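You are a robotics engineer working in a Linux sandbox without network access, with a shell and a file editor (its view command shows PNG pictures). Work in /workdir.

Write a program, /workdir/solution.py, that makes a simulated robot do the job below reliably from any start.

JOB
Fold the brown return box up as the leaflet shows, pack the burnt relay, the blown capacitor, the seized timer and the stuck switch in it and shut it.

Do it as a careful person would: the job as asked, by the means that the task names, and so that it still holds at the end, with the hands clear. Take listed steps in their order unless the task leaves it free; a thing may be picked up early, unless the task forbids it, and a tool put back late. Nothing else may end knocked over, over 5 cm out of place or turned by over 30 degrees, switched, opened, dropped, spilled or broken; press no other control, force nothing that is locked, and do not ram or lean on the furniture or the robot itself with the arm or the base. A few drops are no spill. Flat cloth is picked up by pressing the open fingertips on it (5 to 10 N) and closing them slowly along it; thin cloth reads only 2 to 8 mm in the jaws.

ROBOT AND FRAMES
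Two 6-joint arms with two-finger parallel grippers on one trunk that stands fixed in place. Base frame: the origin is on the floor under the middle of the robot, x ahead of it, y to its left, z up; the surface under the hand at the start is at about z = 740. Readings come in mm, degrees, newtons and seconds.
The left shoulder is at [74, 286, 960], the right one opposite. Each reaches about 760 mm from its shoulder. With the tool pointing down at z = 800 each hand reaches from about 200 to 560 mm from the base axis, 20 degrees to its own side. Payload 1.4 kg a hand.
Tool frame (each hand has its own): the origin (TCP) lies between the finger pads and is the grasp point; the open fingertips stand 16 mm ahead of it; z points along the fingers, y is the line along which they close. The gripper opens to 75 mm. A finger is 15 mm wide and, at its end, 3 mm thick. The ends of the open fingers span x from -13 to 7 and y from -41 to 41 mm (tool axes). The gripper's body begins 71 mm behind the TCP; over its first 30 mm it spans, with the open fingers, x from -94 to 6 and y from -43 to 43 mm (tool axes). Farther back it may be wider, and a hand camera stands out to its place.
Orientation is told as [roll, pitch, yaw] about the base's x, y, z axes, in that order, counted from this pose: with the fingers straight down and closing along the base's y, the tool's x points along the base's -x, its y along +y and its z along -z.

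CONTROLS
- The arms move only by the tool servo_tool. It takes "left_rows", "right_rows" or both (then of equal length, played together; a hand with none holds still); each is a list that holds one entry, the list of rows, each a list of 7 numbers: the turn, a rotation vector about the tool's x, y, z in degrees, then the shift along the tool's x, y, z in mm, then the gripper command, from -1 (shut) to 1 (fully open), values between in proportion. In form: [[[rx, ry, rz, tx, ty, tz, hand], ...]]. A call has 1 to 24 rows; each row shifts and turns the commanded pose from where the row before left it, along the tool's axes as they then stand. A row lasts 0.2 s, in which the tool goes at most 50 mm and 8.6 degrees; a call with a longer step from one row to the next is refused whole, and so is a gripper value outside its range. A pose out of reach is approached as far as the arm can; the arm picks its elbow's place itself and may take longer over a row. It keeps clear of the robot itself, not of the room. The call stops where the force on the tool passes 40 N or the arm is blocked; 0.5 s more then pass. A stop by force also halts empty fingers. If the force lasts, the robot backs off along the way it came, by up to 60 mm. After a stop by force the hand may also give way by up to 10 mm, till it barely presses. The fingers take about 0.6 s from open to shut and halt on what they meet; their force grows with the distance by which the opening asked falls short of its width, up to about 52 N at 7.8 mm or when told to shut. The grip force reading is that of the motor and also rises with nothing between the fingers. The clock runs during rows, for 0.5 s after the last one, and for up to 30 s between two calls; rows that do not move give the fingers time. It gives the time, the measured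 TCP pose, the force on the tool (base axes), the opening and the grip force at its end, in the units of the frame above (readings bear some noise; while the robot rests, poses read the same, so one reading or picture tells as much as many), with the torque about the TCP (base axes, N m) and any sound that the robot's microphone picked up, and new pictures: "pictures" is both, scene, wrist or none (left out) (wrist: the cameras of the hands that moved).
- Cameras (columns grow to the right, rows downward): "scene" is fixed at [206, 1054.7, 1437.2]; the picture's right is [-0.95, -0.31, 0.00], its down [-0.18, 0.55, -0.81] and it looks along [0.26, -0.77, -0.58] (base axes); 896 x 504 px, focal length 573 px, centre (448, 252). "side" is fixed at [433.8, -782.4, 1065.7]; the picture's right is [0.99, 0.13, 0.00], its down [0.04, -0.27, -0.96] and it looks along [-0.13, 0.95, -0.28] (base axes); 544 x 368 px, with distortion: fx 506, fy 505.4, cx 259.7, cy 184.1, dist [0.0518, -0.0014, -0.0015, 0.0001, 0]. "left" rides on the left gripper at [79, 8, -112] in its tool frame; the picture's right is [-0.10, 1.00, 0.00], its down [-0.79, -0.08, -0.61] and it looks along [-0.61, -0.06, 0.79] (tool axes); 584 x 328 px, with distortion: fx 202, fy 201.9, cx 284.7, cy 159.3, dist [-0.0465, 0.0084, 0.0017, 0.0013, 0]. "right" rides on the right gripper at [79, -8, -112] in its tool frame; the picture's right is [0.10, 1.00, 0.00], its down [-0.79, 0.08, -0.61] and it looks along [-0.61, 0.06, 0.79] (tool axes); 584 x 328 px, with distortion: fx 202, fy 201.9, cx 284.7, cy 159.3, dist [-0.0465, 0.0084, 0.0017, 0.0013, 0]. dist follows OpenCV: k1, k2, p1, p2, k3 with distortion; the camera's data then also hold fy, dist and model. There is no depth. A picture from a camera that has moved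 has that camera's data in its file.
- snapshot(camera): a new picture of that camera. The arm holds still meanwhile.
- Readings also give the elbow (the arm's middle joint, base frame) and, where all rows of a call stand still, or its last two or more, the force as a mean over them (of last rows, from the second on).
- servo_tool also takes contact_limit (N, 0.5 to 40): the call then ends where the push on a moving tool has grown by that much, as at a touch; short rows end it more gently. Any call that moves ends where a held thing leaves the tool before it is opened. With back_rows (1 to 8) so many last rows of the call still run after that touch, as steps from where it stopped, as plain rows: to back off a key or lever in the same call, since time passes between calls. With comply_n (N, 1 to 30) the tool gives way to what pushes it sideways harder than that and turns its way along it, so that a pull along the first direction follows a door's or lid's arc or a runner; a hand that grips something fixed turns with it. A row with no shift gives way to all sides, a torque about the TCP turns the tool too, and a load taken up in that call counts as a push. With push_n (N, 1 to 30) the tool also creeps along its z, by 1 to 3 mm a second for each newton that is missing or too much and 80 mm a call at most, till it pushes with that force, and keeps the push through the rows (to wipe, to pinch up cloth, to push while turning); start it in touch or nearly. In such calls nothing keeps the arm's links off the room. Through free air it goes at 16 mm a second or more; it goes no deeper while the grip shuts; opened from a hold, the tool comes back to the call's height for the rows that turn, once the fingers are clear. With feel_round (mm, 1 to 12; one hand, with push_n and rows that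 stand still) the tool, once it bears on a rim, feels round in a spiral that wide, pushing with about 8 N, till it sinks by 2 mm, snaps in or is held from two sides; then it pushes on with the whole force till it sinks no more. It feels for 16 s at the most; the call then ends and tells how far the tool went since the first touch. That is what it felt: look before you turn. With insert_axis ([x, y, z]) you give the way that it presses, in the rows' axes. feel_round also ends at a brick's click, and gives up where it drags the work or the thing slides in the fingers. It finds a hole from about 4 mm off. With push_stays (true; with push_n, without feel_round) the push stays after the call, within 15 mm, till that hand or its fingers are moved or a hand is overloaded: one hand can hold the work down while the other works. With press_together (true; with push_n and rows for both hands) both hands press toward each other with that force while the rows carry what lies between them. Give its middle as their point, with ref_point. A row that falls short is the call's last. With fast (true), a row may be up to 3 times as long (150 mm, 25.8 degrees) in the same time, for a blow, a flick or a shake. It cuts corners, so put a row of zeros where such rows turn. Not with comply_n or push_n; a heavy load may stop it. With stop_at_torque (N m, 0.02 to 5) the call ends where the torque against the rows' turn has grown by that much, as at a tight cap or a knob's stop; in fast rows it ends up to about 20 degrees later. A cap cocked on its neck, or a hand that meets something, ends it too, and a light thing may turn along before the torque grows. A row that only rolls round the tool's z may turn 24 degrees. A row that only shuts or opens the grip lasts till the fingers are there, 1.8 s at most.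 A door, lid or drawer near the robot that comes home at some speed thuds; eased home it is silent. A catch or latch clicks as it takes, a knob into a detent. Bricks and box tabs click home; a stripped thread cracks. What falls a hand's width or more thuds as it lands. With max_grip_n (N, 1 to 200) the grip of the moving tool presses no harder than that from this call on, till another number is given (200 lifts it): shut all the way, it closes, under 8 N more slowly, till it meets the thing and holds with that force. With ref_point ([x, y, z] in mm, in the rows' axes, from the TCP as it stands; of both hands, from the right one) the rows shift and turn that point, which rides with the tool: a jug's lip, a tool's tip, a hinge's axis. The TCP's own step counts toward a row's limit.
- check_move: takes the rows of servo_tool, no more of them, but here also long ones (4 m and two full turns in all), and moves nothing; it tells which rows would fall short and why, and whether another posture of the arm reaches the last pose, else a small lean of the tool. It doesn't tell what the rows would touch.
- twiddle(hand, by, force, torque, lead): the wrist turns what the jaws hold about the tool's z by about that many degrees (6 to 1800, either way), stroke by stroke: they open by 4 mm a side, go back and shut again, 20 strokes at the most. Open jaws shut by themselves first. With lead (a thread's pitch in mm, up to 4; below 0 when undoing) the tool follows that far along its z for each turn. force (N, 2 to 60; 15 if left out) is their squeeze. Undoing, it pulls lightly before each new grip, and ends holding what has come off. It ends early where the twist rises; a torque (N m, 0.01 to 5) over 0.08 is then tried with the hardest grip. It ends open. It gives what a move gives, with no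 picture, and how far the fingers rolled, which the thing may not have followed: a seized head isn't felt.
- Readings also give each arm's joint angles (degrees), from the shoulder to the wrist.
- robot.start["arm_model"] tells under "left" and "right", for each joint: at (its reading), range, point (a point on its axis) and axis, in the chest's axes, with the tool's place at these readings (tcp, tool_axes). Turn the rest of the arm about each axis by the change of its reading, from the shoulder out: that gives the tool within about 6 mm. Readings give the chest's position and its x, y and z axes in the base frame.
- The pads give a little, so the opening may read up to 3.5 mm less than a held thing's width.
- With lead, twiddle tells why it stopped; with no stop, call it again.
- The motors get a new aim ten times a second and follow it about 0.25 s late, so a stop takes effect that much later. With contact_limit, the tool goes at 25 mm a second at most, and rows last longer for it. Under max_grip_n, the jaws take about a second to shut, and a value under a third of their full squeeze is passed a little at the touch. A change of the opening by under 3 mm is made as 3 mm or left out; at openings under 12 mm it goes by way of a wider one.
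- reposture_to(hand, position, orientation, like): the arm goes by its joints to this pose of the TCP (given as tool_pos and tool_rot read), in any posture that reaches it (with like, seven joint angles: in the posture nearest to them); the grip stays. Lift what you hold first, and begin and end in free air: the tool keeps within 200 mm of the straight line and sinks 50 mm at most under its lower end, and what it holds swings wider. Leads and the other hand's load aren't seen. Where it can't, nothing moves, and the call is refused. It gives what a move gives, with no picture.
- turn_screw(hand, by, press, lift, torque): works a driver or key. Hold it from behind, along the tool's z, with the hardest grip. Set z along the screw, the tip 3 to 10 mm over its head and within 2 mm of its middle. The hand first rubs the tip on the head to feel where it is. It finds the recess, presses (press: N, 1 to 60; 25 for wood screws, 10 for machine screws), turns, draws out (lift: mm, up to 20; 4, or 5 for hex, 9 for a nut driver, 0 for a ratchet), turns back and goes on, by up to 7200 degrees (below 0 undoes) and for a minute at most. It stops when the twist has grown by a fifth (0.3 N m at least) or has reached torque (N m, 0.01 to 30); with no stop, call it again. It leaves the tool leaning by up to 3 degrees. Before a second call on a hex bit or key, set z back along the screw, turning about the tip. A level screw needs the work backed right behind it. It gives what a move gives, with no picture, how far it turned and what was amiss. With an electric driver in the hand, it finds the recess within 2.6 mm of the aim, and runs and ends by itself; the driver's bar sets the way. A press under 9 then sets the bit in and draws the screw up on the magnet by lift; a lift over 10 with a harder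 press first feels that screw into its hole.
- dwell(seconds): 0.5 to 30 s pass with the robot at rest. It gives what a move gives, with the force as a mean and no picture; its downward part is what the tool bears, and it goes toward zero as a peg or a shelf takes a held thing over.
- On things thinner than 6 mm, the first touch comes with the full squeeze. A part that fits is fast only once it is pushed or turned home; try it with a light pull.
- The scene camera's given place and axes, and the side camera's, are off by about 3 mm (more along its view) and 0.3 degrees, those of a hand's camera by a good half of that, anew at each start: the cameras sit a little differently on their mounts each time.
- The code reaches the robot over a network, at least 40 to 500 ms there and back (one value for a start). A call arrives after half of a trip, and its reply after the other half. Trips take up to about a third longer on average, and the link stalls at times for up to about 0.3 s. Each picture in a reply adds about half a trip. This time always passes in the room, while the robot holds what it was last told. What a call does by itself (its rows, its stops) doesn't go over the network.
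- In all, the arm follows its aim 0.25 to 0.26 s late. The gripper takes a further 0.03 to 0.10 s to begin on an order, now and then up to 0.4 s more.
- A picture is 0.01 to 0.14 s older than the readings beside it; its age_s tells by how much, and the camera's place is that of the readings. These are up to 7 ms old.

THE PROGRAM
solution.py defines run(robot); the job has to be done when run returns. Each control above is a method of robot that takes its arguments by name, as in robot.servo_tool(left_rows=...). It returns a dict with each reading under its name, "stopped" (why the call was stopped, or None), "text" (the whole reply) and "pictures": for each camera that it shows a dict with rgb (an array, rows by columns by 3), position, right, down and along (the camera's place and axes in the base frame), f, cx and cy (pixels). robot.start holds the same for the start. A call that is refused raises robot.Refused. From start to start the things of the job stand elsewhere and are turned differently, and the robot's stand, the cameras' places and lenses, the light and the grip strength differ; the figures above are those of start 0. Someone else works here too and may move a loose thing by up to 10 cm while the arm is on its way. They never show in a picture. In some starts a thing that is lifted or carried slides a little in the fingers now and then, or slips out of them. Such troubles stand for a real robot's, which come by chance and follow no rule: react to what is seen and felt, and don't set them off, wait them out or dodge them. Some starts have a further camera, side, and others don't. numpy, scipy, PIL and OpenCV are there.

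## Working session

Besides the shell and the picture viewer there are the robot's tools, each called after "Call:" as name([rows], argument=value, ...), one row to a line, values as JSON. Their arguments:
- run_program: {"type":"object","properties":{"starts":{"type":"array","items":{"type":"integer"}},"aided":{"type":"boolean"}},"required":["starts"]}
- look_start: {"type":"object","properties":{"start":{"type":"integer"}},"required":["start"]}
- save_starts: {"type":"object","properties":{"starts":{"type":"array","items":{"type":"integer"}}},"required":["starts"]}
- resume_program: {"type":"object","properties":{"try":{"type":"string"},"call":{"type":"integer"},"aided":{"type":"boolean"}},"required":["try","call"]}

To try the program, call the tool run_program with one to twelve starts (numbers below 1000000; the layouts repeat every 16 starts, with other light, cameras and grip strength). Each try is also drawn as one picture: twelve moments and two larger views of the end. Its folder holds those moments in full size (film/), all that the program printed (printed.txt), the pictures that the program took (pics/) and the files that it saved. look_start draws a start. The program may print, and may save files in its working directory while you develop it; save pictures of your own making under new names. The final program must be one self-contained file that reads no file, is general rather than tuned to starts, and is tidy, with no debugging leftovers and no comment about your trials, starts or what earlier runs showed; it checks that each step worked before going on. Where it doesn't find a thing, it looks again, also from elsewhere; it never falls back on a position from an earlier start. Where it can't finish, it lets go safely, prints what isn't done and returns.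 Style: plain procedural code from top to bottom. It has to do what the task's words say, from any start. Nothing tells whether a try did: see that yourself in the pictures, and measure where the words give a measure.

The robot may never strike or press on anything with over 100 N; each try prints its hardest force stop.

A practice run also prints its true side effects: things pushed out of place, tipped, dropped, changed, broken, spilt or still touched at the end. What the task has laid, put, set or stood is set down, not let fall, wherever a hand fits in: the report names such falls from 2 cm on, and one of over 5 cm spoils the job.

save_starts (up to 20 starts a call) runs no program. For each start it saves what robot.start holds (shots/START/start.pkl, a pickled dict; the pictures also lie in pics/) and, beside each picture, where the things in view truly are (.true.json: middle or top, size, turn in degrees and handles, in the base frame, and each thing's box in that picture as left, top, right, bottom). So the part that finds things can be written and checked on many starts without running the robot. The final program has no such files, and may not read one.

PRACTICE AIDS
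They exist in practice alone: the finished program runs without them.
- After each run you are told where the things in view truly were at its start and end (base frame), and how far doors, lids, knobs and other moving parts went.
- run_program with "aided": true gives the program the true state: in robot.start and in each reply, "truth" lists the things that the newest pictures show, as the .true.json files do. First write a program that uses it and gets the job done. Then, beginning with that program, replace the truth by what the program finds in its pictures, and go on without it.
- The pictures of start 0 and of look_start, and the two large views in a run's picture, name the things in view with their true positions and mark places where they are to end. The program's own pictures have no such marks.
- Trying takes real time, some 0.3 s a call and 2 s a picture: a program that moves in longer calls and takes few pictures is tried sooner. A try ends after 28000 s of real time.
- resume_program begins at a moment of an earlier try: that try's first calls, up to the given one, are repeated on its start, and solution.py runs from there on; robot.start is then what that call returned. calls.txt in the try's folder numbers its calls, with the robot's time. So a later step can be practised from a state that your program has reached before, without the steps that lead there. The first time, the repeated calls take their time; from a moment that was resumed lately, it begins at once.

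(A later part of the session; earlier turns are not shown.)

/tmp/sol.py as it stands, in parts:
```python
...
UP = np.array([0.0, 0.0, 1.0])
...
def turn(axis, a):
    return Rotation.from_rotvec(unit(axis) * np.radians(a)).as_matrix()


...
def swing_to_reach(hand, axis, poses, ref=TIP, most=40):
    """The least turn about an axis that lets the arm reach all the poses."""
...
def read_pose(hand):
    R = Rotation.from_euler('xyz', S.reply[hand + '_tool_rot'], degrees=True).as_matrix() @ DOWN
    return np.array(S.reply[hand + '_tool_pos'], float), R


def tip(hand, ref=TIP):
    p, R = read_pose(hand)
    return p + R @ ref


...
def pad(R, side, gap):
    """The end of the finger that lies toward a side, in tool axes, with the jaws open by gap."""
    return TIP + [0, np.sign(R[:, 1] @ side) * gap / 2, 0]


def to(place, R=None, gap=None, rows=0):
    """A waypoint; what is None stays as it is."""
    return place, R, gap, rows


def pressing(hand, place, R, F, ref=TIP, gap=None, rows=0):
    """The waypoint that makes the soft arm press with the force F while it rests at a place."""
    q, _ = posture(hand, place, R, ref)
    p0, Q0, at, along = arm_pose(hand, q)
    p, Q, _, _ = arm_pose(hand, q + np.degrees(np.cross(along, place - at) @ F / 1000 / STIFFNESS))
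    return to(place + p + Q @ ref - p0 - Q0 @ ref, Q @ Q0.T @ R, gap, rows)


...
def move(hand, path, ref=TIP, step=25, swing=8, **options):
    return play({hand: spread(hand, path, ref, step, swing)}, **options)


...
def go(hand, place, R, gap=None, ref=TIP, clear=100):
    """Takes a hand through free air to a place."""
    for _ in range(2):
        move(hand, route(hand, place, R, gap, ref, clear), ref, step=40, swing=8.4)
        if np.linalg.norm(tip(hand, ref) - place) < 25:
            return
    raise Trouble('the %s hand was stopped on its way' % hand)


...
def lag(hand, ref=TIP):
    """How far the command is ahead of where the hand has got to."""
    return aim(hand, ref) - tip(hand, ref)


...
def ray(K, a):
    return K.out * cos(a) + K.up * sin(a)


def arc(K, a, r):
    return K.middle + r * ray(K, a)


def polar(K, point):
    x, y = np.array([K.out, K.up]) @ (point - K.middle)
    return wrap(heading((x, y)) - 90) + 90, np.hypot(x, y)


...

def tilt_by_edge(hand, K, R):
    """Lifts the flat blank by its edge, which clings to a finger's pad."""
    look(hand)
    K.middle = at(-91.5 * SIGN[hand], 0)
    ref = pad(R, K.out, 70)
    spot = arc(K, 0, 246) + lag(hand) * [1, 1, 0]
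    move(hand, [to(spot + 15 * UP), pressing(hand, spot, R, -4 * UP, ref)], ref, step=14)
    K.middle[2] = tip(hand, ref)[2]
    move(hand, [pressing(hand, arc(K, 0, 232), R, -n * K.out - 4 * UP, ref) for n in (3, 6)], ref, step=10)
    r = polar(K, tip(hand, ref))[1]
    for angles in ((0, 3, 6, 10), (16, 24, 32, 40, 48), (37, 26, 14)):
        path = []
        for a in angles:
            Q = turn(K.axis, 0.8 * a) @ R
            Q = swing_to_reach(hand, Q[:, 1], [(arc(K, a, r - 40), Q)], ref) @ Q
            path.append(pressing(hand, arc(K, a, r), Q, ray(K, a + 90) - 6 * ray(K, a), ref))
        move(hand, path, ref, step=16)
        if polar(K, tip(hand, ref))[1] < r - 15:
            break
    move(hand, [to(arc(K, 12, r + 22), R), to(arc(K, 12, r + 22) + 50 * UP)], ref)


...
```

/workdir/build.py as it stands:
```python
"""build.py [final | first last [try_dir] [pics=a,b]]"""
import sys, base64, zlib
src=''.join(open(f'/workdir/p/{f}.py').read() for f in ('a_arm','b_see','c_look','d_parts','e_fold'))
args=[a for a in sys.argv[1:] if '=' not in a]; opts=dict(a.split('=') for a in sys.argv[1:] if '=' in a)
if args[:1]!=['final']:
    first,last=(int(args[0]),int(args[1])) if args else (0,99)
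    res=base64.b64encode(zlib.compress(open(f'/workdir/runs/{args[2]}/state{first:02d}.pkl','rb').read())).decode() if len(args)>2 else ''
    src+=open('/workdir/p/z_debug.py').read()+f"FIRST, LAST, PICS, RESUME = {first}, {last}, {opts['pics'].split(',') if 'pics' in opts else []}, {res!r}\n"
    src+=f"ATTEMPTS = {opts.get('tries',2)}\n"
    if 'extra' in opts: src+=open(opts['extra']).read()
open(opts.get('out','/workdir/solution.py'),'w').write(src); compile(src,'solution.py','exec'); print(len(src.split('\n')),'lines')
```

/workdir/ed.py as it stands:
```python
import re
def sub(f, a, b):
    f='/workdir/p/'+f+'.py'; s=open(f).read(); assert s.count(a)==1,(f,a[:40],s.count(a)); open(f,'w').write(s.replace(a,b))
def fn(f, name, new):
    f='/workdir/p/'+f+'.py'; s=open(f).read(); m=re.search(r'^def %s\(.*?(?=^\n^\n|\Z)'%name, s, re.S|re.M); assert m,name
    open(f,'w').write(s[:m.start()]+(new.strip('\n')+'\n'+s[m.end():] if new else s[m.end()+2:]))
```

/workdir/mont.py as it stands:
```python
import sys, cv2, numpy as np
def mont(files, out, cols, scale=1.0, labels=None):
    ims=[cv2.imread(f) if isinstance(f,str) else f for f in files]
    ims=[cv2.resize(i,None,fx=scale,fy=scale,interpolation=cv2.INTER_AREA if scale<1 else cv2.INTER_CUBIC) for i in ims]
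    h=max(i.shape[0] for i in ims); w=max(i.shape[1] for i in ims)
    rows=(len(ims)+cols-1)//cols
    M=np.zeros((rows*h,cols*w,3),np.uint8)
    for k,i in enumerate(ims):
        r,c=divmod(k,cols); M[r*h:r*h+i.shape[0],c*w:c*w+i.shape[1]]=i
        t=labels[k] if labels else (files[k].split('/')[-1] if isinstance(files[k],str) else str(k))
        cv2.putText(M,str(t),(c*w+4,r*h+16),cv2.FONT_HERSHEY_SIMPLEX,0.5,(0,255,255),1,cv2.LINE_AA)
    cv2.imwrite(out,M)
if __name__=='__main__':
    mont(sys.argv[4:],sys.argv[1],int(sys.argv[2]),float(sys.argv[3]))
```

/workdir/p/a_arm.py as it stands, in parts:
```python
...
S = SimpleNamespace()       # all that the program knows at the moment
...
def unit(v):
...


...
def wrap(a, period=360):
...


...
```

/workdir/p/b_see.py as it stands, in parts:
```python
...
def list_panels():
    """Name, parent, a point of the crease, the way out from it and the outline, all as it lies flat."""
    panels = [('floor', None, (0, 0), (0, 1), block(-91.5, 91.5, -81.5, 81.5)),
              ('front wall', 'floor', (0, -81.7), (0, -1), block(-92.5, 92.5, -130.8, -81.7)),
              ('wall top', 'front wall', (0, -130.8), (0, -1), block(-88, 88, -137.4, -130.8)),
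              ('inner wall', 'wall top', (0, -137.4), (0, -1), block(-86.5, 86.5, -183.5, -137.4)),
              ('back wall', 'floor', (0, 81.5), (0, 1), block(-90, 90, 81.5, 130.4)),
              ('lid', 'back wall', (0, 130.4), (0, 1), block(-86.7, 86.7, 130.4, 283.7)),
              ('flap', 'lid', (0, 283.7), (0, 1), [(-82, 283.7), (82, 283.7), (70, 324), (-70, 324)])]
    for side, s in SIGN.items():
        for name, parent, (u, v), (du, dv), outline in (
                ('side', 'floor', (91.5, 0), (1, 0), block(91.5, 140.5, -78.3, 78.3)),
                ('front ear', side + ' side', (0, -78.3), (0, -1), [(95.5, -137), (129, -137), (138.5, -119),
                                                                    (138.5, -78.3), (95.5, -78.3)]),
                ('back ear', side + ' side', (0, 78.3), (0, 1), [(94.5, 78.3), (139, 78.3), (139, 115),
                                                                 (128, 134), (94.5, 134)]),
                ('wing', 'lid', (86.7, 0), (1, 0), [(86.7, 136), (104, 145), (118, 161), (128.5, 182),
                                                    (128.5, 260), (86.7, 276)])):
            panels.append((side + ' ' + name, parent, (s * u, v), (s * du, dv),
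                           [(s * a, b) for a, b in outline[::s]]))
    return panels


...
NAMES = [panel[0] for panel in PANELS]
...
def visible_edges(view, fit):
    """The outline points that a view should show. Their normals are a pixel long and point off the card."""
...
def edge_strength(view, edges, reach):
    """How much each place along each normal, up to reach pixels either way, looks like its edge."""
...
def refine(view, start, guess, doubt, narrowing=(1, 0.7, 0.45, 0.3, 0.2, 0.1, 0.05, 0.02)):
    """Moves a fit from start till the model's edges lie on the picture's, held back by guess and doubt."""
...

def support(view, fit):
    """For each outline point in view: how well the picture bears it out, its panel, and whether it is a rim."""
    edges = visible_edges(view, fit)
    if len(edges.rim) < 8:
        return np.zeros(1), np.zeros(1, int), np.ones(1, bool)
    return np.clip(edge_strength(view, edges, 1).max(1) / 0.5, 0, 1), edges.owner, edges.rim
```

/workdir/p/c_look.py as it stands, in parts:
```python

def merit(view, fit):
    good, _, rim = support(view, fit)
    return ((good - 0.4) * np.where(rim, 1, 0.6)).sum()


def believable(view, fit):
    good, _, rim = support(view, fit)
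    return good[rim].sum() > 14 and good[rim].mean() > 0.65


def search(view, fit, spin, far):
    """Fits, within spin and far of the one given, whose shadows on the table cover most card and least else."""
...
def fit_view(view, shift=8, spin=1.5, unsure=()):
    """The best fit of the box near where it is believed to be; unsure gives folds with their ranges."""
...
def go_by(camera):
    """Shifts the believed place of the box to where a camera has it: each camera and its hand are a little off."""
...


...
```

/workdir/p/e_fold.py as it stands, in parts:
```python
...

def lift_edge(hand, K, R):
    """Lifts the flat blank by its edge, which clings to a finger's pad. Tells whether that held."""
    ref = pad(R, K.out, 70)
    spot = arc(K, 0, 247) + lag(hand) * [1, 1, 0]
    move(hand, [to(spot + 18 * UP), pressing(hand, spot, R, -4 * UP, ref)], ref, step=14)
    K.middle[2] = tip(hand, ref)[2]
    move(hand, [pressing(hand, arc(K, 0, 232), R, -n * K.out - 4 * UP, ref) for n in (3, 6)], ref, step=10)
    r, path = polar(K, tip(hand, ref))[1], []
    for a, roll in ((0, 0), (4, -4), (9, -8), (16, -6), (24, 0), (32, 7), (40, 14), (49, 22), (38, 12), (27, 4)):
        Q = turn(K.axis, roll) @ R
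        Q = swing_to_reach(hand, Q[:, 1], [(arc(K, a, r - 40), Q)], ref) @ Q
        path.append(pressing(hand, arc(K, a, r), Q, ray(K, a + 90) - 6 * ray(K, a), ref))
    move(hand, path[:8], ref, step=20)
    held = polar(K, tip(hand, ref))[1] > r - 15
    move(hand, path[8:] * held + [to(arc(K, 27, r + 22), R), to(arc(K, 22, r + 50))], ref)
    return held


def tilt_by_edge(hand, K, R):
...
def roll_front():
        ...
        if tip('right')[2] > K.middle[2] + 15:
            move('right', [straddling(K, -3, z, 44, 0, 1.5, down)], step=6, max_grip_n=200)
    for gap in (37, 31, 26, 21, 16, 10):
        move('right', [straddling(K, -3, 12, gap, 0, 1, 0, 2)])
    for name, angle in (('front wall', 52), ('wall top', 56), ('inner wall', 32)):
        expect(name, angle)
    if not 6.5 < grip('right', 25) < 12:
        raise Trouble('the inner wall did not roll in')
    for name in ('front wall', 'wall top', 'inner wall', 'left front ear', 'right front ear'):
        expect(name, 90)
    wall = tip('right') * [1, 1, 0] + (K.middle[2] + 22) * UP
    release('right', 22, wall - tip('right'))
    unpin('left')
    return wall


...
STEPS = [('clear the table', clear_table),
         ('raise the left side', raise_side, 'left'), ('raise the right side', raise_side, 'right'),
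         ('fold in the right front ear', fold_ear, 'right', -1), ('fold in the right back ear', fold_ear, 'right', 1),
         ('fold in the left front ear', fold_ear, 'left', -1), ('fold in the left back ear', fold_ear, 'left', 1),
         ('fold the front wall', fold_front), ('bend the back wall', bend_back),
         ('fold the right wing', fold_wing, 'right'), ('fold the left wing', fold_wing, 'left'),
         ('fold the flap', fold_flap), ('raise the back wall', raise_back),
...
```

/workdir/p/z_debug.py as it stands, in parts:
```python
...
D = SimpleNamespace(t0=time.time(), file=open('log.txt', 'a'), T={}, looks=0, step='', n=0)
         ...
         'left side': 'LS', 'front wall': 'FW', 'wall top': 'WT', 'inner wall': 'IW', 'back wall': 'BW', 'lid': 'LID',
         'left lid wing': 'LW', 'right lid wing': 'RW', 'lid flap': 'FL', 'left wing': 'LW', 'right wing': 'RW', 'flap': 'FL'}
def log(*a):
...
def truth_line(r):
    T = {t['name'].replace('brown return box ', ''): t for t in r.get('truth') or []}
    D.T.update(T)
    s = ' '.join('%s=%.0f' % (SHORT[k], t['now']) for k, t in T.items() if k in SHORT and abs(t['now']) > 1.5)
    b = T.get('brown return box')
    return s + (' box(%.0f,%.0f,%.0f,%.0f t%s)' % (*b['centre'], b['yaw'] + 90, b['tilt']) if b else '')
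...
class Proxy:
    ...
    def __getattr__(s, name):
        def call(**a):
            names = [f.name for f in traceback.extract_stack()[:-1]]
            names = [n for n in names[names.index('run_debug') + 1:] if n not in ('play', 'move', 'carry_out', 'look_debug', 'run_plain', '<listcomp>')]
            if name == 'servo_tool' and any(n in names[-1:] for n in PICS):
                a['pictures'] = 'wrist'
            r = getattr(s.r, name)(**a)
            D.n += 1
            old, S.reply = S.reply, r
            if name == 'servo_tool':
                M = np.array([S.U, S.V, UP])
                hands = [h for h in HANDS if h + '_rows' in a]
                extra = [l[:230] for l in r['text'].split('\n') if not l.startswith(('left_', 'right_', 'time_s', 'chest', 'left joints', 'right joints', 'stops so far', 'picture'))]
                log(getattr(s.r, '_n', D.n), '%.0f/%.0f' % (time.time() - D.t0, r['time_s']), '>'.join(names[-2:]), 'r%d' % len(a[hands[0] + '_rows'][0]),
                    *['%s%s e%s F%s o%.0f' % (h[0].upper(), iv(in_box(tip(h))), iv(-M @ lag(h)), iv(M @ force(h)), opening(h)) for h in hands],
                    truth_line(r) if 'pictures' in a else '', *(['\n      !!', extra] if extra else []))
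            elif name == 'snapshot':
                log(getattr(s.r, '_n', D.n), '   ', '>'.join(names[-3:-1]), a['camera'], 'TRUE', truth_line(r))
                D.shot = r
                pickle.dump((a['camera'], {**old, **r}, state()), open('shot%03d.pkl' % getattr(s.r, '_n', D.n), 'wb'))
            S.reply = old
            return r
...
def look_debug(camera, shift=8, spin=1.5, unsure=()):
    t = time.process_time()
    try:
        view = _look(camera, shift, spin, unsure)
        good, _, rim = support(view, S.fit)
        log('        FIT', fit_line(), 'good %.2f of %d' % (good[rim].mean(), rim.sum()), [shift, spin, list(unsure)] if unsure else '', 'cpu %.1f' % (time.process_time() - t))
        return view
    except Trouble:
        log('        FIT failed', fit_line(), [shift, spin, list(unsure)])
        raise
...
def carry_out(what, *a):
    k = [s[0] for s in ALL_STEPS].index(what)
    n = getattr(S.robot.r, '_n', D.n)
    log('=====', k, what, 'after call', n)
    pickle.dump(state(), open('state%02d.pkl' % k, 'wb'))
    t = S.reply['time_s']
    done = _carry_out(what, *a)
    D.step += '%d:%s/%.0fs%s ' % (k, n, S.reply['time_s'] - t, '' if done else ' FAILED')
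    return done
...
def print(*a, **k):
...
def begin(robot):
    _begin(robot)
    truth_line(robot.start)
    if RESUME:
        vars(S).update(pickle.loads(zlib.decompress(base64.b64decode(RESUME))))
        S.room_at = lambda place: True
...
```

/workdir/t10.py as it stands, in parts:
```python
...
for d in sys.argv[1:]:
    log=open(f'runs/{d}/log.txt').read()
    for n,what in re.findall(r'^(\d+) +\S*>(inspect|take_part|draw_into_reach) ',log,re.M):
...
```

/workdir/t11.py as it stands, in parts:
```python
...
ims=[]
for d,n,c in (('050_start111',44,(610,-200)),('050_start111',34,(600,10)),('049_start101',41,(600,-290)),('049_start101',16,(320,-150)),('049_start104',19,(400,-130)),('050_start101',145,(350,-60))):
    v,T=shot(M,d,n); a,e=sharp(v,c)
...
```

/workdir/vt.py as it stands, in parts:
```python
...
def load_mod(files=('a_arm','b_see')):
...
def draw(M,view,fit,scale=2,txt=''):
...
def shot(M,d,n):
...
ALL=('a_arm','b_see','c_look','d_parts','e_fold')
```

View /workdir/v/a.png

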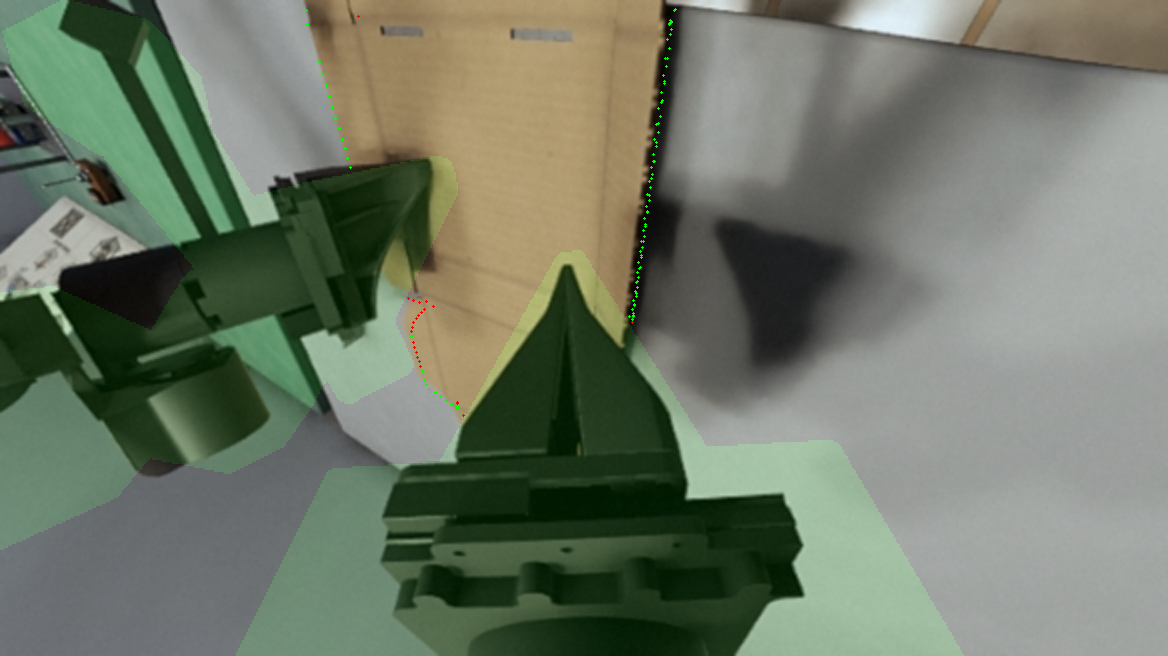

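```bash
cd /workdir; cat > t12.py <<'EOF'
from vt import *
M=load_mod(ALL); S=M.S
v,T=shot(M,'050_start111',123)
M.go_by('left'); print(S.fit)
k=M.FOLDS+M.NAMES.index('left side')
ims=[]
g=S.fit.copy(); g[3:6]=0,0,S.twist['left']; g[k]=46
for n in ('left front ear','left back ear'): g[M.FOLDS+M.NAMES.index(n)]=0
doubt=np.r_[8,8,5,3,3,2,1.5,np.where(S.creased[1:],3,0.3)]
f=M.refine(v,g,g,doubt); print(f, M.merit(v,f))
f2=M.fit_view(v,8,1.5,[('left side', 10, 106), ('left front ear', -60, 10), ('left back ear', -60, 10)]); print(f2,M.merit(v,f2))
cv2.imwrite('v/a.png',np.hstack([draw(M,v,f)[:, 200:900],cv2.cvtColor(cv2.resize((v.card*255).astype(np.uint8),None,fx=2,fy=2),cv2.COLOR_GRAY2BGR)[:,200:900]]))
EOF
python3 t12.py
```

```text
[387.    0.  740.    1.1  -5.1  -4.8   5.1  -0.   -0.   -0.   -0.1  -0.1  -0.1  90.  -35.  -35.   -0.2   0.1   0.    0.1   0. ]
[386.6  -0.7 740.5   0.3  -3.6  -5.7   4.8  -0.   -0.   -0.   -0.1  -0.   -0.1  45.8  -0.1   0.   -0.2   0.1   0.    0.1   0. ] 28.842839339375494
[383.2  28.8 741.9  -3.1  -2.5  -6.    4.8  -0.   -0.   -0.   -0.1  -0.   -0.1  76.7  -7.8   0.1  -0.2   0.1   0.    0.1   0. ] 60.42460939288139
```

View /workdir/v/a.png

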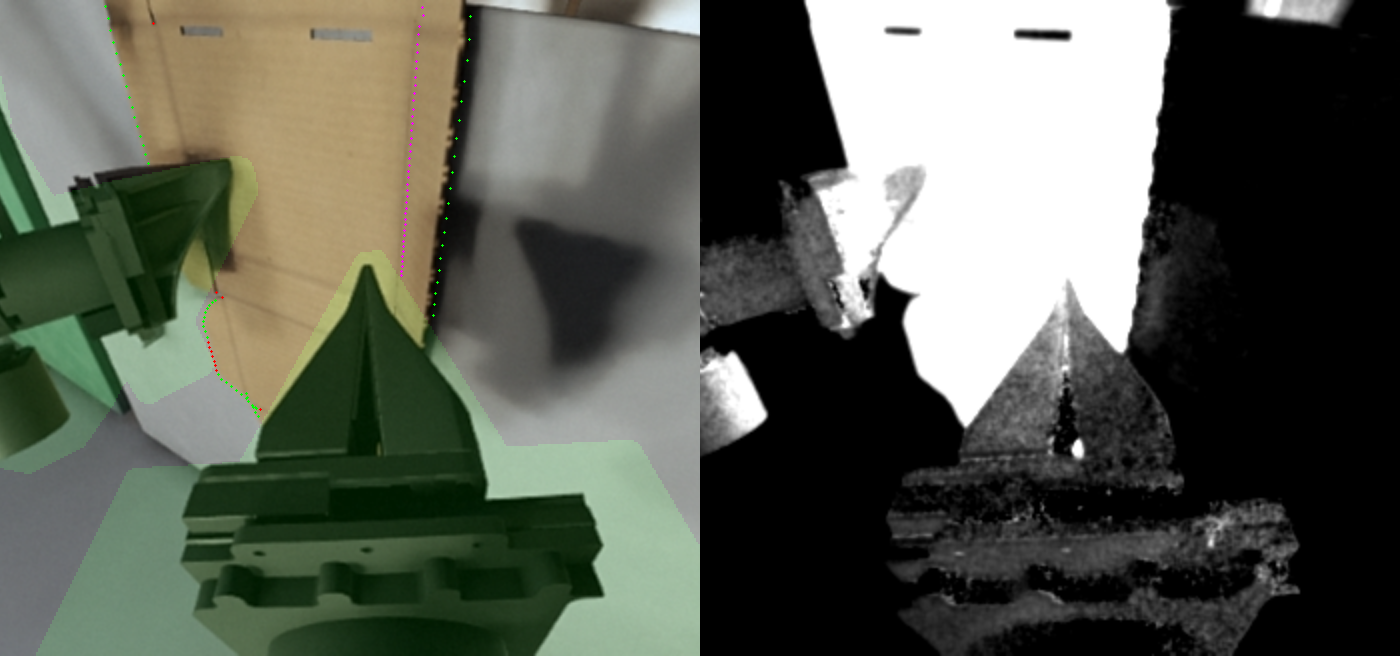

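```bash
cd /workdir; python3 - <<'EOF'
from ed import *
fn('b_see','support','''
def support(view, fit):
    """How well a picture bears a fit out: in all, as a length of rim, and as a share of the rim in view."""
    edges = visible_edges(view, fit)
    if edges.rim.sum() < 8:
        return 0, 0, 0
    good = np.clip(edge_strength(view, edges, 1).max(1) / 0.5, 0, 1)
    rays = edges.points - view.position
    gaps = np.linalg.norm(np.cross(rays[:, None], unit(rays)), axis=2)
    weight = 1 / np.maximum(1 - gaps / 7, 0).sum(1)
    rim = weight * edges.rim
    return weight @ np.where(edges.rim, good - 0.4, 0.6 * (good - 0.15)), rim @ good, rim @ good / rim.sum()
''')
fn('c_look','merit','''
def merit(view, fit):
    return support(view, fit)[0]
''')
fn('c_look','believable','''
def believable(view, fit):
    _, length, share = support(view, fit)
    return length > 12 and share > 0.65
''')
sub('c_look','''    good, _, rim = support(view, fit)
    if good[rim].sum() < 0.88 * rim.sum():''','''    if support(view, fit)[2] < 0.88:''')
sub('z_debug','''        good, _, rim = support(view, S.fit)
''','''        _, n, good = support(view, S.fit)
''')
sub('z_debug',"(good[rim].mean(), rim.sum())","(good, n)")
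EOF
python3 t12.py
cat > t13.py <<'EOF'
"""t13.py TRY...: refits every saved look and compares with the truth"""
import sys,re,glob
from vt import *
M=load_mod(ALL); S=M.S
SH={'right front ear':'RFe','left front ear':'LFe','right back ear':'RBe','left back ear':'LBe','right side':'RS','left side':'LS','front wall':'FW','wall top':'WT','inner wall':'IW','back wall':'BW','lid':'LID','left wing':'LW','right wing':'RW','flap':'FL'}
for d in sys.argv[1:]:
    lo,hi=0,9999
    if ':' in d: d,lo,hi=d.split(':'); lo,hi=int(lo),int(hi)
    L=open(f'runs/{d}/log.txt').read().split('\n')
    for i,l in enumerate(L):
        m=re.match(r'(\d+) +(\S*)(look|look_debug)? (left|right) TRUE',l)
        if not m or not lo<=int(m[1])<=hi or 'FIT' not in L[i+1]: continue
        a=re.search(r'(\[\d+, [\d.]+, \[.*\]\])',L[i+1]); args=eval(a[1]) if a else [8,1.5,[]]
        v,T=shot(M,d,m[1]); b=T.get('brown return box')
        if m[4] not in S.compared: args[0]=16
        M.go_by(m[4]); t=time.time(); f=M.fit_view(v,*args); t=time.time()-t
        tr={k.replace('brown return box ','').replace('lid wing','wing').replace('lid flap','flap'):x.get('now') for k,x in T.items()}
        s=' '.join('%s=%.0f/%.0f'%(SH[n],f[6+k],tr[n]) for k,n in enumerate(M.NAMES) if k and tr.get(n) is not None and (abs(f[6+k]-tr[n])>4 or n in [u[0] for u in args[2]]))
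        print(d[-8:],m[1],m[4][0],'d',np.round(f[:3]-b['centre']) if b else '','yaw %.1f'%M.wrap(f[6]-b['yaw']-90) if b else '',s,'good %.2f'%M.support(v,f)[2],'%.1fs'%t)
EOF
python3 t13.py 050_start111 050_start104
```

```text
[387.    0.  740.    1.1  -5.1  -4.8   5.1  -0.   -0.   -0.   -0.1  -0.1  -0.1  90.  -35.  -35.   -0.2   0.1   0.    0.1   0. ]
[386.6  -0.7 740.5   0.3  -3.6  -5.7   4.8  -0.   -0.   -0.   -0.1  -0.   -0.1  45.8  -0.1   0.   -0.2   0.1   0.    0.1   0. ] 27.943316868710877
[384.6  -2.9 740.9   0.6  -3.8  -5.5   5.   -0.   -0.   -0.   -0.1  -0.   -0.1  43.3 -27.7 -35.   -0.2   0.1   0.    0.1   0. ] 27.401082782660385
start111 56 l d [ 5. -3. -0.] yaw -2.9  good 0.89 0.0s
start111 62 l d [ 4. -4.  1.] yaw -2.0  good 0.95 0.0s
start111 68 l d [ 0.  1. -0.] yaw -1.0  good 0.95 0.0s
start111 74 l d [ 4. -6.  0.] yaw -0.6  good 0.72 0.2s
start111 80 l d [-0. -2. -0.] yaw 0.2  good 0.98 0.0s
start111 82 r d [ 1.  4. -3.] yaw 0.3  good 0.83 0.2s
start111 89 l d [-4. -4. -1.] yaw 0.6 LS=7/8 good 0.94 0.1s
start111 94 l d [-3. -4. -1.] yaw 0.6  good 0.97 0.0s
start111 96 r d [ 4.  7. -2.] yaw 0.8  good 0.80 0.2s
start111 104 l d [-4. -3. -1.] yaw 0.2 LS=14/16 good 0.96 0.1s
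start111 106 r d [5. 6. 1.] yaw -0.1  good 0.90 0.0s
start111 108 l d [-1.  1. -1.] yaw 0.1  good 0.90 0.0s
start111 123 l d [-3. -2. -0.] yaw -0.0 LS=43/46 LFe=-28/0 LBe=-35/0 good 0.84 0.5s
start104 46 r d [-2.  8.  5.] yaw -0.1  good 0.84 0.2s
start104 52 r d [-3.  8.  4.] yaw -0.2  good 0.95 0.0s
start104 58 r d [-4.  9.  4.] yaw -0.4  good 0.92 0.0s
start104 65 l d [ 5. -2. -2.] yaw 1.5  good 0.89 0.0s
start104 72 r d [-1.  3.  2.] yaw 0.5  good 0.92 0.0s
start104 78 l d [ 2. -2.  1.] yaw -0.2  good 0.98 0.0s
start104 80 r d [-0.  3.  1.] yaw 0.4  good 0.91 0.0s
start104 87 l d [5. 0. 2.] yaw 1.2 LS=0/-0 good 0.93 0.1s
start104 92 l d [ 2. -1.  3.] yaw -0.3  good 0.96 0.0s
start104 94 r d [0. 4. 2.] yaw 0.3  good 0.90 0.0s
start104 102 l d [4. 0. 2.] yaw 0.4 LS=8/10 good 0.94 0.1s
```

```bash
cd /workdir; python3 build.py 1 99 050_start104
```

```text
1836 lines
```

Call:
resume_program(try="050_start104", call=76, aided=true)

```text
start 104: the program ran to its end; ended at 182 s after 16 calls; force stops 0; side effects: return box left side is still touched; picture: runs/051_start104/film.png
truly, at the start (base frame, mm): brown return box middle [312.0, 97.0, 741.0], turned -94.0 degrees; burnt relay middle [457.0, -112.0, 750.0], turned 40.0 degrees; brown return box inside top [314.0, 97.0, 743.0], turned -94.0 degrees; blown capacitor middle [372.0, -146.0, 750.0], turned 150.0 degrees; seized timer middle [378.0, -219.0, 751.0], turned -89.0 degrees; stuck switch middle [259.0, -134.0, 750.0], turned 139.0 degrees; brown return box back wall middle [418.0, 89.0, 741.0], turned to -0.0 degrees (shut 90.0, open 0.0); brown return box right side middle [303.0, -18.0, 741.0], turned to 0.0 degrees (shut 90.0, open 0.0); brown return box front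 wall middle [206.0, 106.0, 741.0], turned to -0.0 degrees (shut 90.0, open 0.0); brown return box left side middle [321.0, 213.0, 741.0], turned to 0.0 degrees (shut 90.0, open 0.0); brown return box wall top middle [178.0, 108.0, 741.0], turned to -0.0 degrees (shut 90.0, open 0.0); brown return box right back ear middle [409.0, -26.0, 741.0], turned to 0.0 degrees (shut 90.0, open 0.0); brown return box left back ear middle [426.0, 205.0, 741.0], turned to 0.0 degrees (shut 90.0, open 0.0); brown return box right front ear middle [196.0, -10.0, 741.0], turned to -0.0 degrees (shut 90.0, open 0.0); brown return box left front ear middle [214.0, 221.0, 741.0], turned to -0.0 degrees (shut 90.0, open 0.0); brown return box inner wall middle [151.0, 110.0, 741.0], turned to -0.0 degrees (shut 90.0, open 0.0)
truly, at the end (base frame, mm): brown return box middle [384.0, -7.0, 741.0], turned -88.0 degrees; burnt relay middle [542.0, -331.0, 750.0], turned -3.0 degrees; brown return box inside top [385.0, -7.0, 743.0], turned -88.0 degrees; blown capacitor middle [622.0, -260.0, 750.0], turned 176.0 degrees; seized timer middle [550.0, -261.0, 751.0], turned -4.0 degrees; stuck switch middle [625.0, -331.0, 750.0], turned -3.0 degrees; brown return box left side middle [379.0, 109.0, 741.0], turned to -0.0 degrees (shut 90.0, open 0.0); brown return box left back ear middle [485.0, 113.0, 742.0], turned to 0.2 degrees (shut 90.0, open 0.0); brown return box left front ear middle [272.0, 104.0, 742.0], turned to 0.1 degrees (shut 90.0, open 0.0); brown return box back wall middle [490.0, -3.0, 741.0], turned to -0.0 degrees (shut 90.0, open 0.0); brown return box front wall middle [278.0, -12.0, 742.0], turned to 0.1 degrees (shut 90.0, open 0.0); brown return box left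 lid wing middle [590.0, 107.0, 742.0], turned to 1.3 degrees (shut 90.0, open 0.0); brown return box wall top middle [250.0, -13.0, 742.0], turned to -0.0 degrees (shut 90.0, open 0.0); brown return box right side middle [388.0, -124.0, 742.0], turned to 0.5 degrees (shut 90.0, open 0.0); brown return box inner wall middle [222.0, -14.0, 742.0], turned to -0.0 degrees (shut 90.0, open 0.0); brown return box lid middle [591.0, 1.0, 742.0], turned to 0.0 degrees (shut 90.0, open 0.0)
truly, parts that move: brown return box back wall turns from 90 (shut) to 0 (open) degrees: -0 at the start, -0 to -0 on the way, -0 at the end; brown return box right side turns from 90 (shut) to 0 (open) degrees: 0 at the start, 0 to 0.5 on the way, 0.5 at the end; brown return box front wall turns from 90 (shut) to 0 (open) degrees: -0 at the start, -0 to 0.1 on the way, 0.1 at the end; brown return box left side turns from 90 (shut) to 0 (open) degrees: 0 at the start, 0 to 0 on the way, -0 at the end; brown return box wall top turns from 90 (shut) to 0 (open) degrees: -0 at the start, -0 to -0 on the way, -0 at the end; brown return box right back ear turns from 90 (shut) to 0 (open) degrees: 0 at the start, 0 to 0 on the way, 0 at the end; brown return box left back ear turns from 90 (shut) to 0 (open) degrees: 0 at the start, 0 to 0.2 on the way, 0.2 at the end; brown return box right front ear turns from 90 (shut) to 0 (open) degrees: -0 at the start, -0 to -0 on the way, 0 at the end
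Trouble when trying to raise the left side: the left hand was stopped on its way.
^^^^^^^^^^^^
  File "solution.py", line 1715, in run
    while todo and carry_out(*todo[0]):
                   ~~~~~~~~~^^^^^^^^^^
  File "solution.py", line 1810, in carry_out
    done = _carry_out(what, *a)
  File "solution.py", line 1705, in carry_out
    step(*arguments)
    ~~~~^^^^^^^^^^^^
  File "solution.py", line 1342, in raise_side
    bend_side(side)
    ~~~~~~~~~^^^^^^
  File "solution.py", line 1332, in bend_side
    (tilt_by_wall if walls_up() else tilt_by_edge)(hand, K, R)
    ~~~~~~~~~~~~~~~~~~~~~~~~~~~~~~~~~~~~~~~~~~~~~~^^^^^^^^^^^^
  File "solution.py", line 1308, in tilt_by_edge
    if lift_edge(hand, K, R):
       ~~~~~~~~~^^^^^^^^^^^^
  File "solution.py", line 1299, in lift_edge
    move(hand, path[8:] * held + [to(arc(K, 27, r + 22), R), to(arc(K, 22, r + 50))], ref)
               ~~~~~~~~~^~~~~~
TypeError: can't multiply sequence by non-int of type 'numpy.bool'

 real 466
```

```bash
cd /workdir; ./lg 051_start104 76 140 220; wc -l solution.py p/*.py; grep -c '^$' p/*.py
```

```text
  1835 solution.py
   322 p/a_arm.py
   240 p/b_see.py
   255 p/c_look.py
   313 p/d_parts.py
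   593 p/e_fold.py
   110 p/z_debug.py
  3668 total
p/a_arm.py:89
p/b_see.py:39
p/c_look.py:54
p/d_parts.py:45
p/e_fold.py:104
p/z_debug.py:2
```

```bash
cd /workdir; ls runs/051_start104; ./lg 051_start104 0 140 220; tail -20 runs/051_start104/calls.txt | cut -c1-200
```

```text
calls.txt
film
film.png
log.txt
pics
printed.txt
shot009.pkl
shot011.pkl
shot014.pkl
solution.py
state01.pkl
===== 1 raise the left side after call 1
2 go_both r18 L(113,61,124) e(229,41,76) F(-8,3,-2) o0 R(85,-46,52) e(-35,-46,-8) F(8,-1,2) o70  
  !! ['left hand out of reach, approached as far as the arm can: row 13 (row 13: the arm would meet the other arm; short by 23.0 mm and 3.0 degrees)']
3 go r9 L(-77,21,53) e(39,1,5) F(-1,1,1) o0 
4 go r1 L(-78,22,53) e(38,2,5) F(-0,0,-0) o0 
##### Trouble when trying to raise the left side: the left hand was stopped on its way.
5 release r5 L(-123,19,98) e(0,-4,-8) F(0,-2,-1) o25 
6 release r5 R(106,-48,111) e(-0,-1,-4) F(-0,-1,-2) o75 
7 go r15 L(-426,-152,184) e(1,2,-1) F(-1,2,2) o0 
8 go r17 R(415,-154,180) e(2,6,-5) F(1,2,-0) o60 
9 find_again scene TRUE  box(384,-7,742,2 t0)
  LOCATE scene True  box(377,-25,740,1) err(-0,-0,-0) off(0,0,0)
10 go_both r18 L(-117,21,47) e(-1,1,-1) F(-1,-0,2) o0 R(120,3,63) e(0,3,3) F(1,0,0) o70 
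11 look left TRUE  box(384,-7,742,2 t0)
  FIT  box(387,-9,743,3) err(-1,4,4) off(11,17,2) good 0.96 of 67 
12 pin r11 L(-114,15,-0) e(33,20,51) F(-1,-3,20) o0 
13 go r1 R(119,1,61) e(-1,1,1) F(0,-2,-0) o70 
14 look right TRUE  box(384,-7,742,2 t0)
  FIT  box(382,-3,743,3) err(1,-1,3) off(2,21,4) good 0.91 of 66 
15 lift_edge r5 R(123,-5,6) e(-4,5,5) F(1,1,8) o70 
16 lift_edge r6 R(103,-2,7) e(24,-0,-1) F(7,-2,4) o71 
17 lift_edge r13 R(-9,2,159) e(0,0,3) F(3,-2,-0) o70 
##### ^^^^^^^^^^^^
  File "solution.py", line 1715, in run
  while todo and carry_out(*todo[0]):
  ~~~~~~~~~^^^^^^^^^^
  File "solution.py", line 1810, in carry_out
  done = _carry_out(what, *a)
  File "solution.py", line 1705, in carry_out
  step(*arguments)
  ~~~~^^^^^^^^^^^^
  File "solution.py", line 1342, in raise_side
  bend_side(side)
  ~~~~~~~~~^^^^^^
  File "solution.py", line 1332, in bend_side
  (tilt_by_wall if walls_up() else tilt_by_edge)(hand, K, R)
  ~~~~~~~~~~~~~~~~~~~~~~~~~~~~~~~~~~~~~~~~~~~~~~^^^^^^^^^^^^
  File "solution.py", line 1308, in tilt_by_edge
  if lift_edge(hand, K, R):
  ~~~~~~~~~^^^^^^^^^^^^
  File "solution.py", line 1299, in lift_edge
  move(hand, path[8:] * held + [to(arc(K, 27, r + 22), R), to(arc(K, 22, r + 50))], ref)
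  ~~~~~~~~~^~~~~~
TypeError: can't multiply sequence by non-int of type 'numpy.bool'

#####  real 466
73 142.4 s servo_tool
74 143.9 s servo_tool
75 144.0 s snapshot
76 148.5 s servo_tool
77 151.7 s servo_tool
78 154.1 s servo_tool
79 154.9 s servo_tool
80 156.7 s servo_tool
81 158.5 s servo_tool
82 162.1 s servo_tool
83 166.2 s servo_tool
84 166.2 s snapshot
85 171.3 s servo_tool
86 171.4 s snapshot
87 174.3 s servo_tool
88 175.1 s servo_tool
89 175.2 s snapshot
90 176.9 s servo_tool
91 178.7 s servo_tool
92 181.9 s servo_tool
```

```bash
cd /workdir; python3 - <<'EOF'
from ed import *
fn('e_fold','lift_edge','''
def lift_edge(hand, K, R):
    """Lifts the flat blank by its edge, which clings to a finger's pad. Tells whether that held."""
    ref = pad(R, K.out, 70)
    spot = arc(K, 0, 247) + lag(hand) * [1, 1, 0]
    move(hand, [to(spot + 18 * UP), pressing(hand, spot, R, -4 * UP, ref)], ref, step=14)
    K.middle[2] = tip(hand, ref)[2]
    move(hand, [pressing(hand, arc(K, 0, 232), R, -n * K.out - 5 * UP, ref) for n in (3, 6)], ref, step=10)
    r, path = polar(K, tip(hand, ref))[1], []
    for a in (0, 3, 6, 10, 16, 24, 32, 40, 49, 38, 27):
        Q = turn(K.axis, 0.7 * a) @ R
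        Q = swing_to_reach(hand, Q[:, 1], [(arc(K, a, r - 40), Q)], ref) @ Q
        path.append(pressing(hand, arc(K, a, r), Q, ray(K, a + 90) - 6 * ray(K, a), ref))
    move(hand, path[:9], ref, step=20)
    held = polar(K, tip(hand, ref))[1] > r - 15
    move(hand, (path[9:] if held else []) + [to(arc(K, 27, r + 22), R), to(arc(K, 22, r + 50))], ref)
    return held
''')
sub('e_fold','''def tilt_by_edge(hand, K, R):
    for _ in range(3):''','''def tilt_by_edge(hand, K, R):
    for _ in range(4):''')
sub('a_arm','''        if np.linalg.norm(tip(hand, ref) - place) < 25:
            return
''','''        if np.linalg.norm(tip(hand, ref) - place) < 25:
            return
        S.command[hand] = read_pose(hand)
''')
s=open('p/z_debug.py').read()
s=s.replace("getattr(s.r, '_n', D.n)","D.n").replace("getattr(S.robot.r, '_n', D.n)","D.n").replace("    truth_line(robot.start)\n","    truth_line(robot.start)\n    D.n = CALL\n")
open('p/z_debug.py','w').write(s)
s=open('build.py').read()
s=s.replace('''    src+=f"ATTEMPTS''','''    call=0
    if len(args)>2:
        import re; call=int(opts.get('call') or re.search(r'===== %d .* after call (\\d+)'%first,open(f'/workdir/runs/{args[2]}/log.txt').read())[1]); print('resume',args[2],'call',call)
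    src+=f"CALL = {call}\\n"
    src+=f"ATTEMPTS''')
open('build.py','w').write(s)
EOF
sed -n 72,78p runs/050_start104/calls.txt; head -3 runs/050_start104/calls.txt; head -8 runs/050_start104/log.txt | cut -c1-150; python3 build.py 1 99 050_start104 call=75 out=/tmp/sol.py; python3 build.py 0 99 out=/tmp/sol.py; python3 mock2.py 8 2>&1 | tail -5; python3 build.py 1 99 050_start104 call=75
```

```text
72 140.0 s servo_tool
73 142.4 s servo_tool
74 143.9 s servo_tool
75 144.0 s snapshot
76 148.5 s servo_tool
77 148.6 s snapshot
78 151.5 s servo_tool
1 4.7 s servo_tool
2 6.5 s servo_tool
3 6.6 s snapshot
===== 0 clear the table after call 1
        LOCATE scene True  box(311,84,741,-5) err(-0,-0,-0) off(0,0,0)
        SPOTS (262,-133) (367,-207) (376,-137) (454,-125) (384,-256) | TRUE rel(457,-112,750,40,0) cap(372,-146,750,150,0) tim(378,-219,751,-89,0) swi
2 11/5 rest>go r12 L(-326,-122,189) e(1,3,0) F(0,1,1) o0 
3 16/6 inspect>go r6 R(218,-30,96) e(-2,0,2) F(-1,2,0) o75 
4     park_parts>inspect right TRUE  box(312,97,741,-4 t0)
        PARTS swi(262,-127,143,13) tim(383,-204,278,13) | TRUE rel(457,-112,750,40,0) cap(372,-146,750,150,0) tim(378,-219,751,-89,0) swi(259,-134,750
5 29/11 take_part>go r17 R(211,-34,47) e(-1,1,2) F(0,1,1) o75 
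resume 050_start104 call 75
1839 lines
1839 lines
layout 8 [312.  97.  -4.] 4
The box is folded, packed and shut.
0:0/95s 1:49/41s 2:75/38s 3:101/28s 4:116/27s 5:131/28s 6:146/27s 7:161/78s 8:205/19s 9:215/38s 10:238/22s 11:254/39s 12:276/20s 13:286/78s 14:337/36s  real 6
time 623.4000000000005 calls 357 pics 80 pushes 1
resume 050_start104 call 75
1839 lines
```

Call:
resume_program(try="050_start104", call=75, aided=true)

```text
start 104: the program ran to its end; ended at 249 s after 56 calls; force stops 1, the hardest at 40 N; side effects: none; picture: runs/052_start104/film.png
truly, at the start (base frame, mm): brown return box middle [312.0, 97.0, 741.0], turned -94.0 degrees; burnt relay middle [457.0, -112.0, 750.0], turned 40.0 degrees; brown return box inside top [314.0, 97.0, 743.0], turned -94.0 degrees; blown capacitor middle [372.0, -146.0, 750.0], turned 150.0 degrees; seized timer middle [378.0, -219.0, 751.0], turned -89.0 degrees; stuck switch middle [259.0, -134.0, 750.0], turned 139.0 degrees; brown return box back wall middle [418.0, 89.0, 741.0], turned to -0.0 degrees (shut 90.0, open 0.0); brown return box right side middle [303.0, -18.0, 741.0], turned to 0.0 degrees (shut 90.0, open 0.0); brown return box front wall middle [206.0, 106.0, 741.0], turned to -0.0 degrees (shut 90.0, open 0.0); brown return box left side middle [321.0, 213.0, 741.0], turned to 0.0 degrees (shut 90.0, open 0.0); brown return box wall top middle [178.0, 108.0, 741.0], turned to -0.0 degrees (shut 90.0, open 0.0); brown return box right back ear middle [409.0, -26.0, 741.0], turned to 0.0 degrees (shut 90.0, open 0.0); brown return box left back ear middle [426.0, 205.0, 741.0], turned to 0.0 degrees (shut 90.0, open 0.0); brown return box right front ear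 middle [196.0, -10.0, 741.0], turned to -0.0 degrees (shut 90.0, open 0.0); brown return box left front ear middle [214.0, 221.0, 741.0], turned to -0.0 degrees (shut 90.0, open 0.0); brown return box inner wall middle [151.0, 110.0, 741.0], turned to -0.0 degrees (shut 90.0, open 0.0)
truly, at the end (base frame, mm): brown return box middle [385.0, -6.0, 741.0], turned -87.0 degrees; burnt relay middle [542.0, -331.0, 750.0], turned -3.0 degrees; brown return box inside top [387.0, -5.0, 743.0], turned -87.0 degrees; blown capacitor middle [622.0, -260.0, 750.0], turned 176.0 degrees; seized timer middle [550.0, -261.0, 751.0], turned -4.0 degrees; stuck switch middle [625.0, -331.0, 750.0], turned -3.0 degrees; brown return box right front ear middle [283.0, -127.0, 742.0], turned to -0.0 degrees (shut 90.0, open 0.0); brown return box left front ear middle [272.0, 105.0, 746.0], turned to 0.1 degrees (shut 90.0, open 0.0); brown return box right side middle [391.0, -122.0, 742.0], turned to 1.2 degrees (shut 90.0, open 0.0); brown return box left side middle [380.0, 110.0, 746.0], turned to 9.6 degrees (shut 90.0, open 0.0); leaflet middle [610.0, 567.0, 873.0], turned -78.0 degrees; brown return box inner wall middle [224.0, -13.0, 742.0], turned to -0.1 degrees (shut 90.0, open 0.0)
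truly, parts that move: brown return box back wall turns from 90 (shut) to 0 (open) degrees: -0 at the start, -0 to 17.6 on the way, 1 at the end; brown return box right side turns from 90 (shut) to 0 (open) degrees: 0 at the start, 0 to 8.9 on the way, 1.2 at the end; brown return box front wall turns from 90 (shut) to 0 (open) degrees: -0 at the start, -0 to 1.6 on the way, 0.8 at the end; brown return box left side turns from 90 (shut) to 0 (open) degrees: 0 at the start, 0 to 48.7 on the way, 9.6 at the end; brown return box wall top turns from 90 (shut) to 0 (open) degrees: -0 at the start, -0.1 to -0 on the way, -0.1 at the end; brown return box right back ear turns from 90 (shut) to 0 (open) degrees: 0 at the start, 0 to 0 on the way, 0 at the end; brown return box left back ear turns from 90 (shut) to 0 (open) degrees: 0 at the start, 0 to 0.4 on the way, 0.4 at the end; brown return box right front ear turns from 90 (shut) to 0 (open) degrees: -0 at the start, -0 to -0 on the way, -0 at the end
Trouble when trying to raise the left side: the left side does not stand.
Trouble when trying to raise the left side: the left side does not stand.
Not done: raise the left side, raise the right side, fold in the right front ear, fold in the right back ear, 
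1:75/96s FAILED  real 716
```

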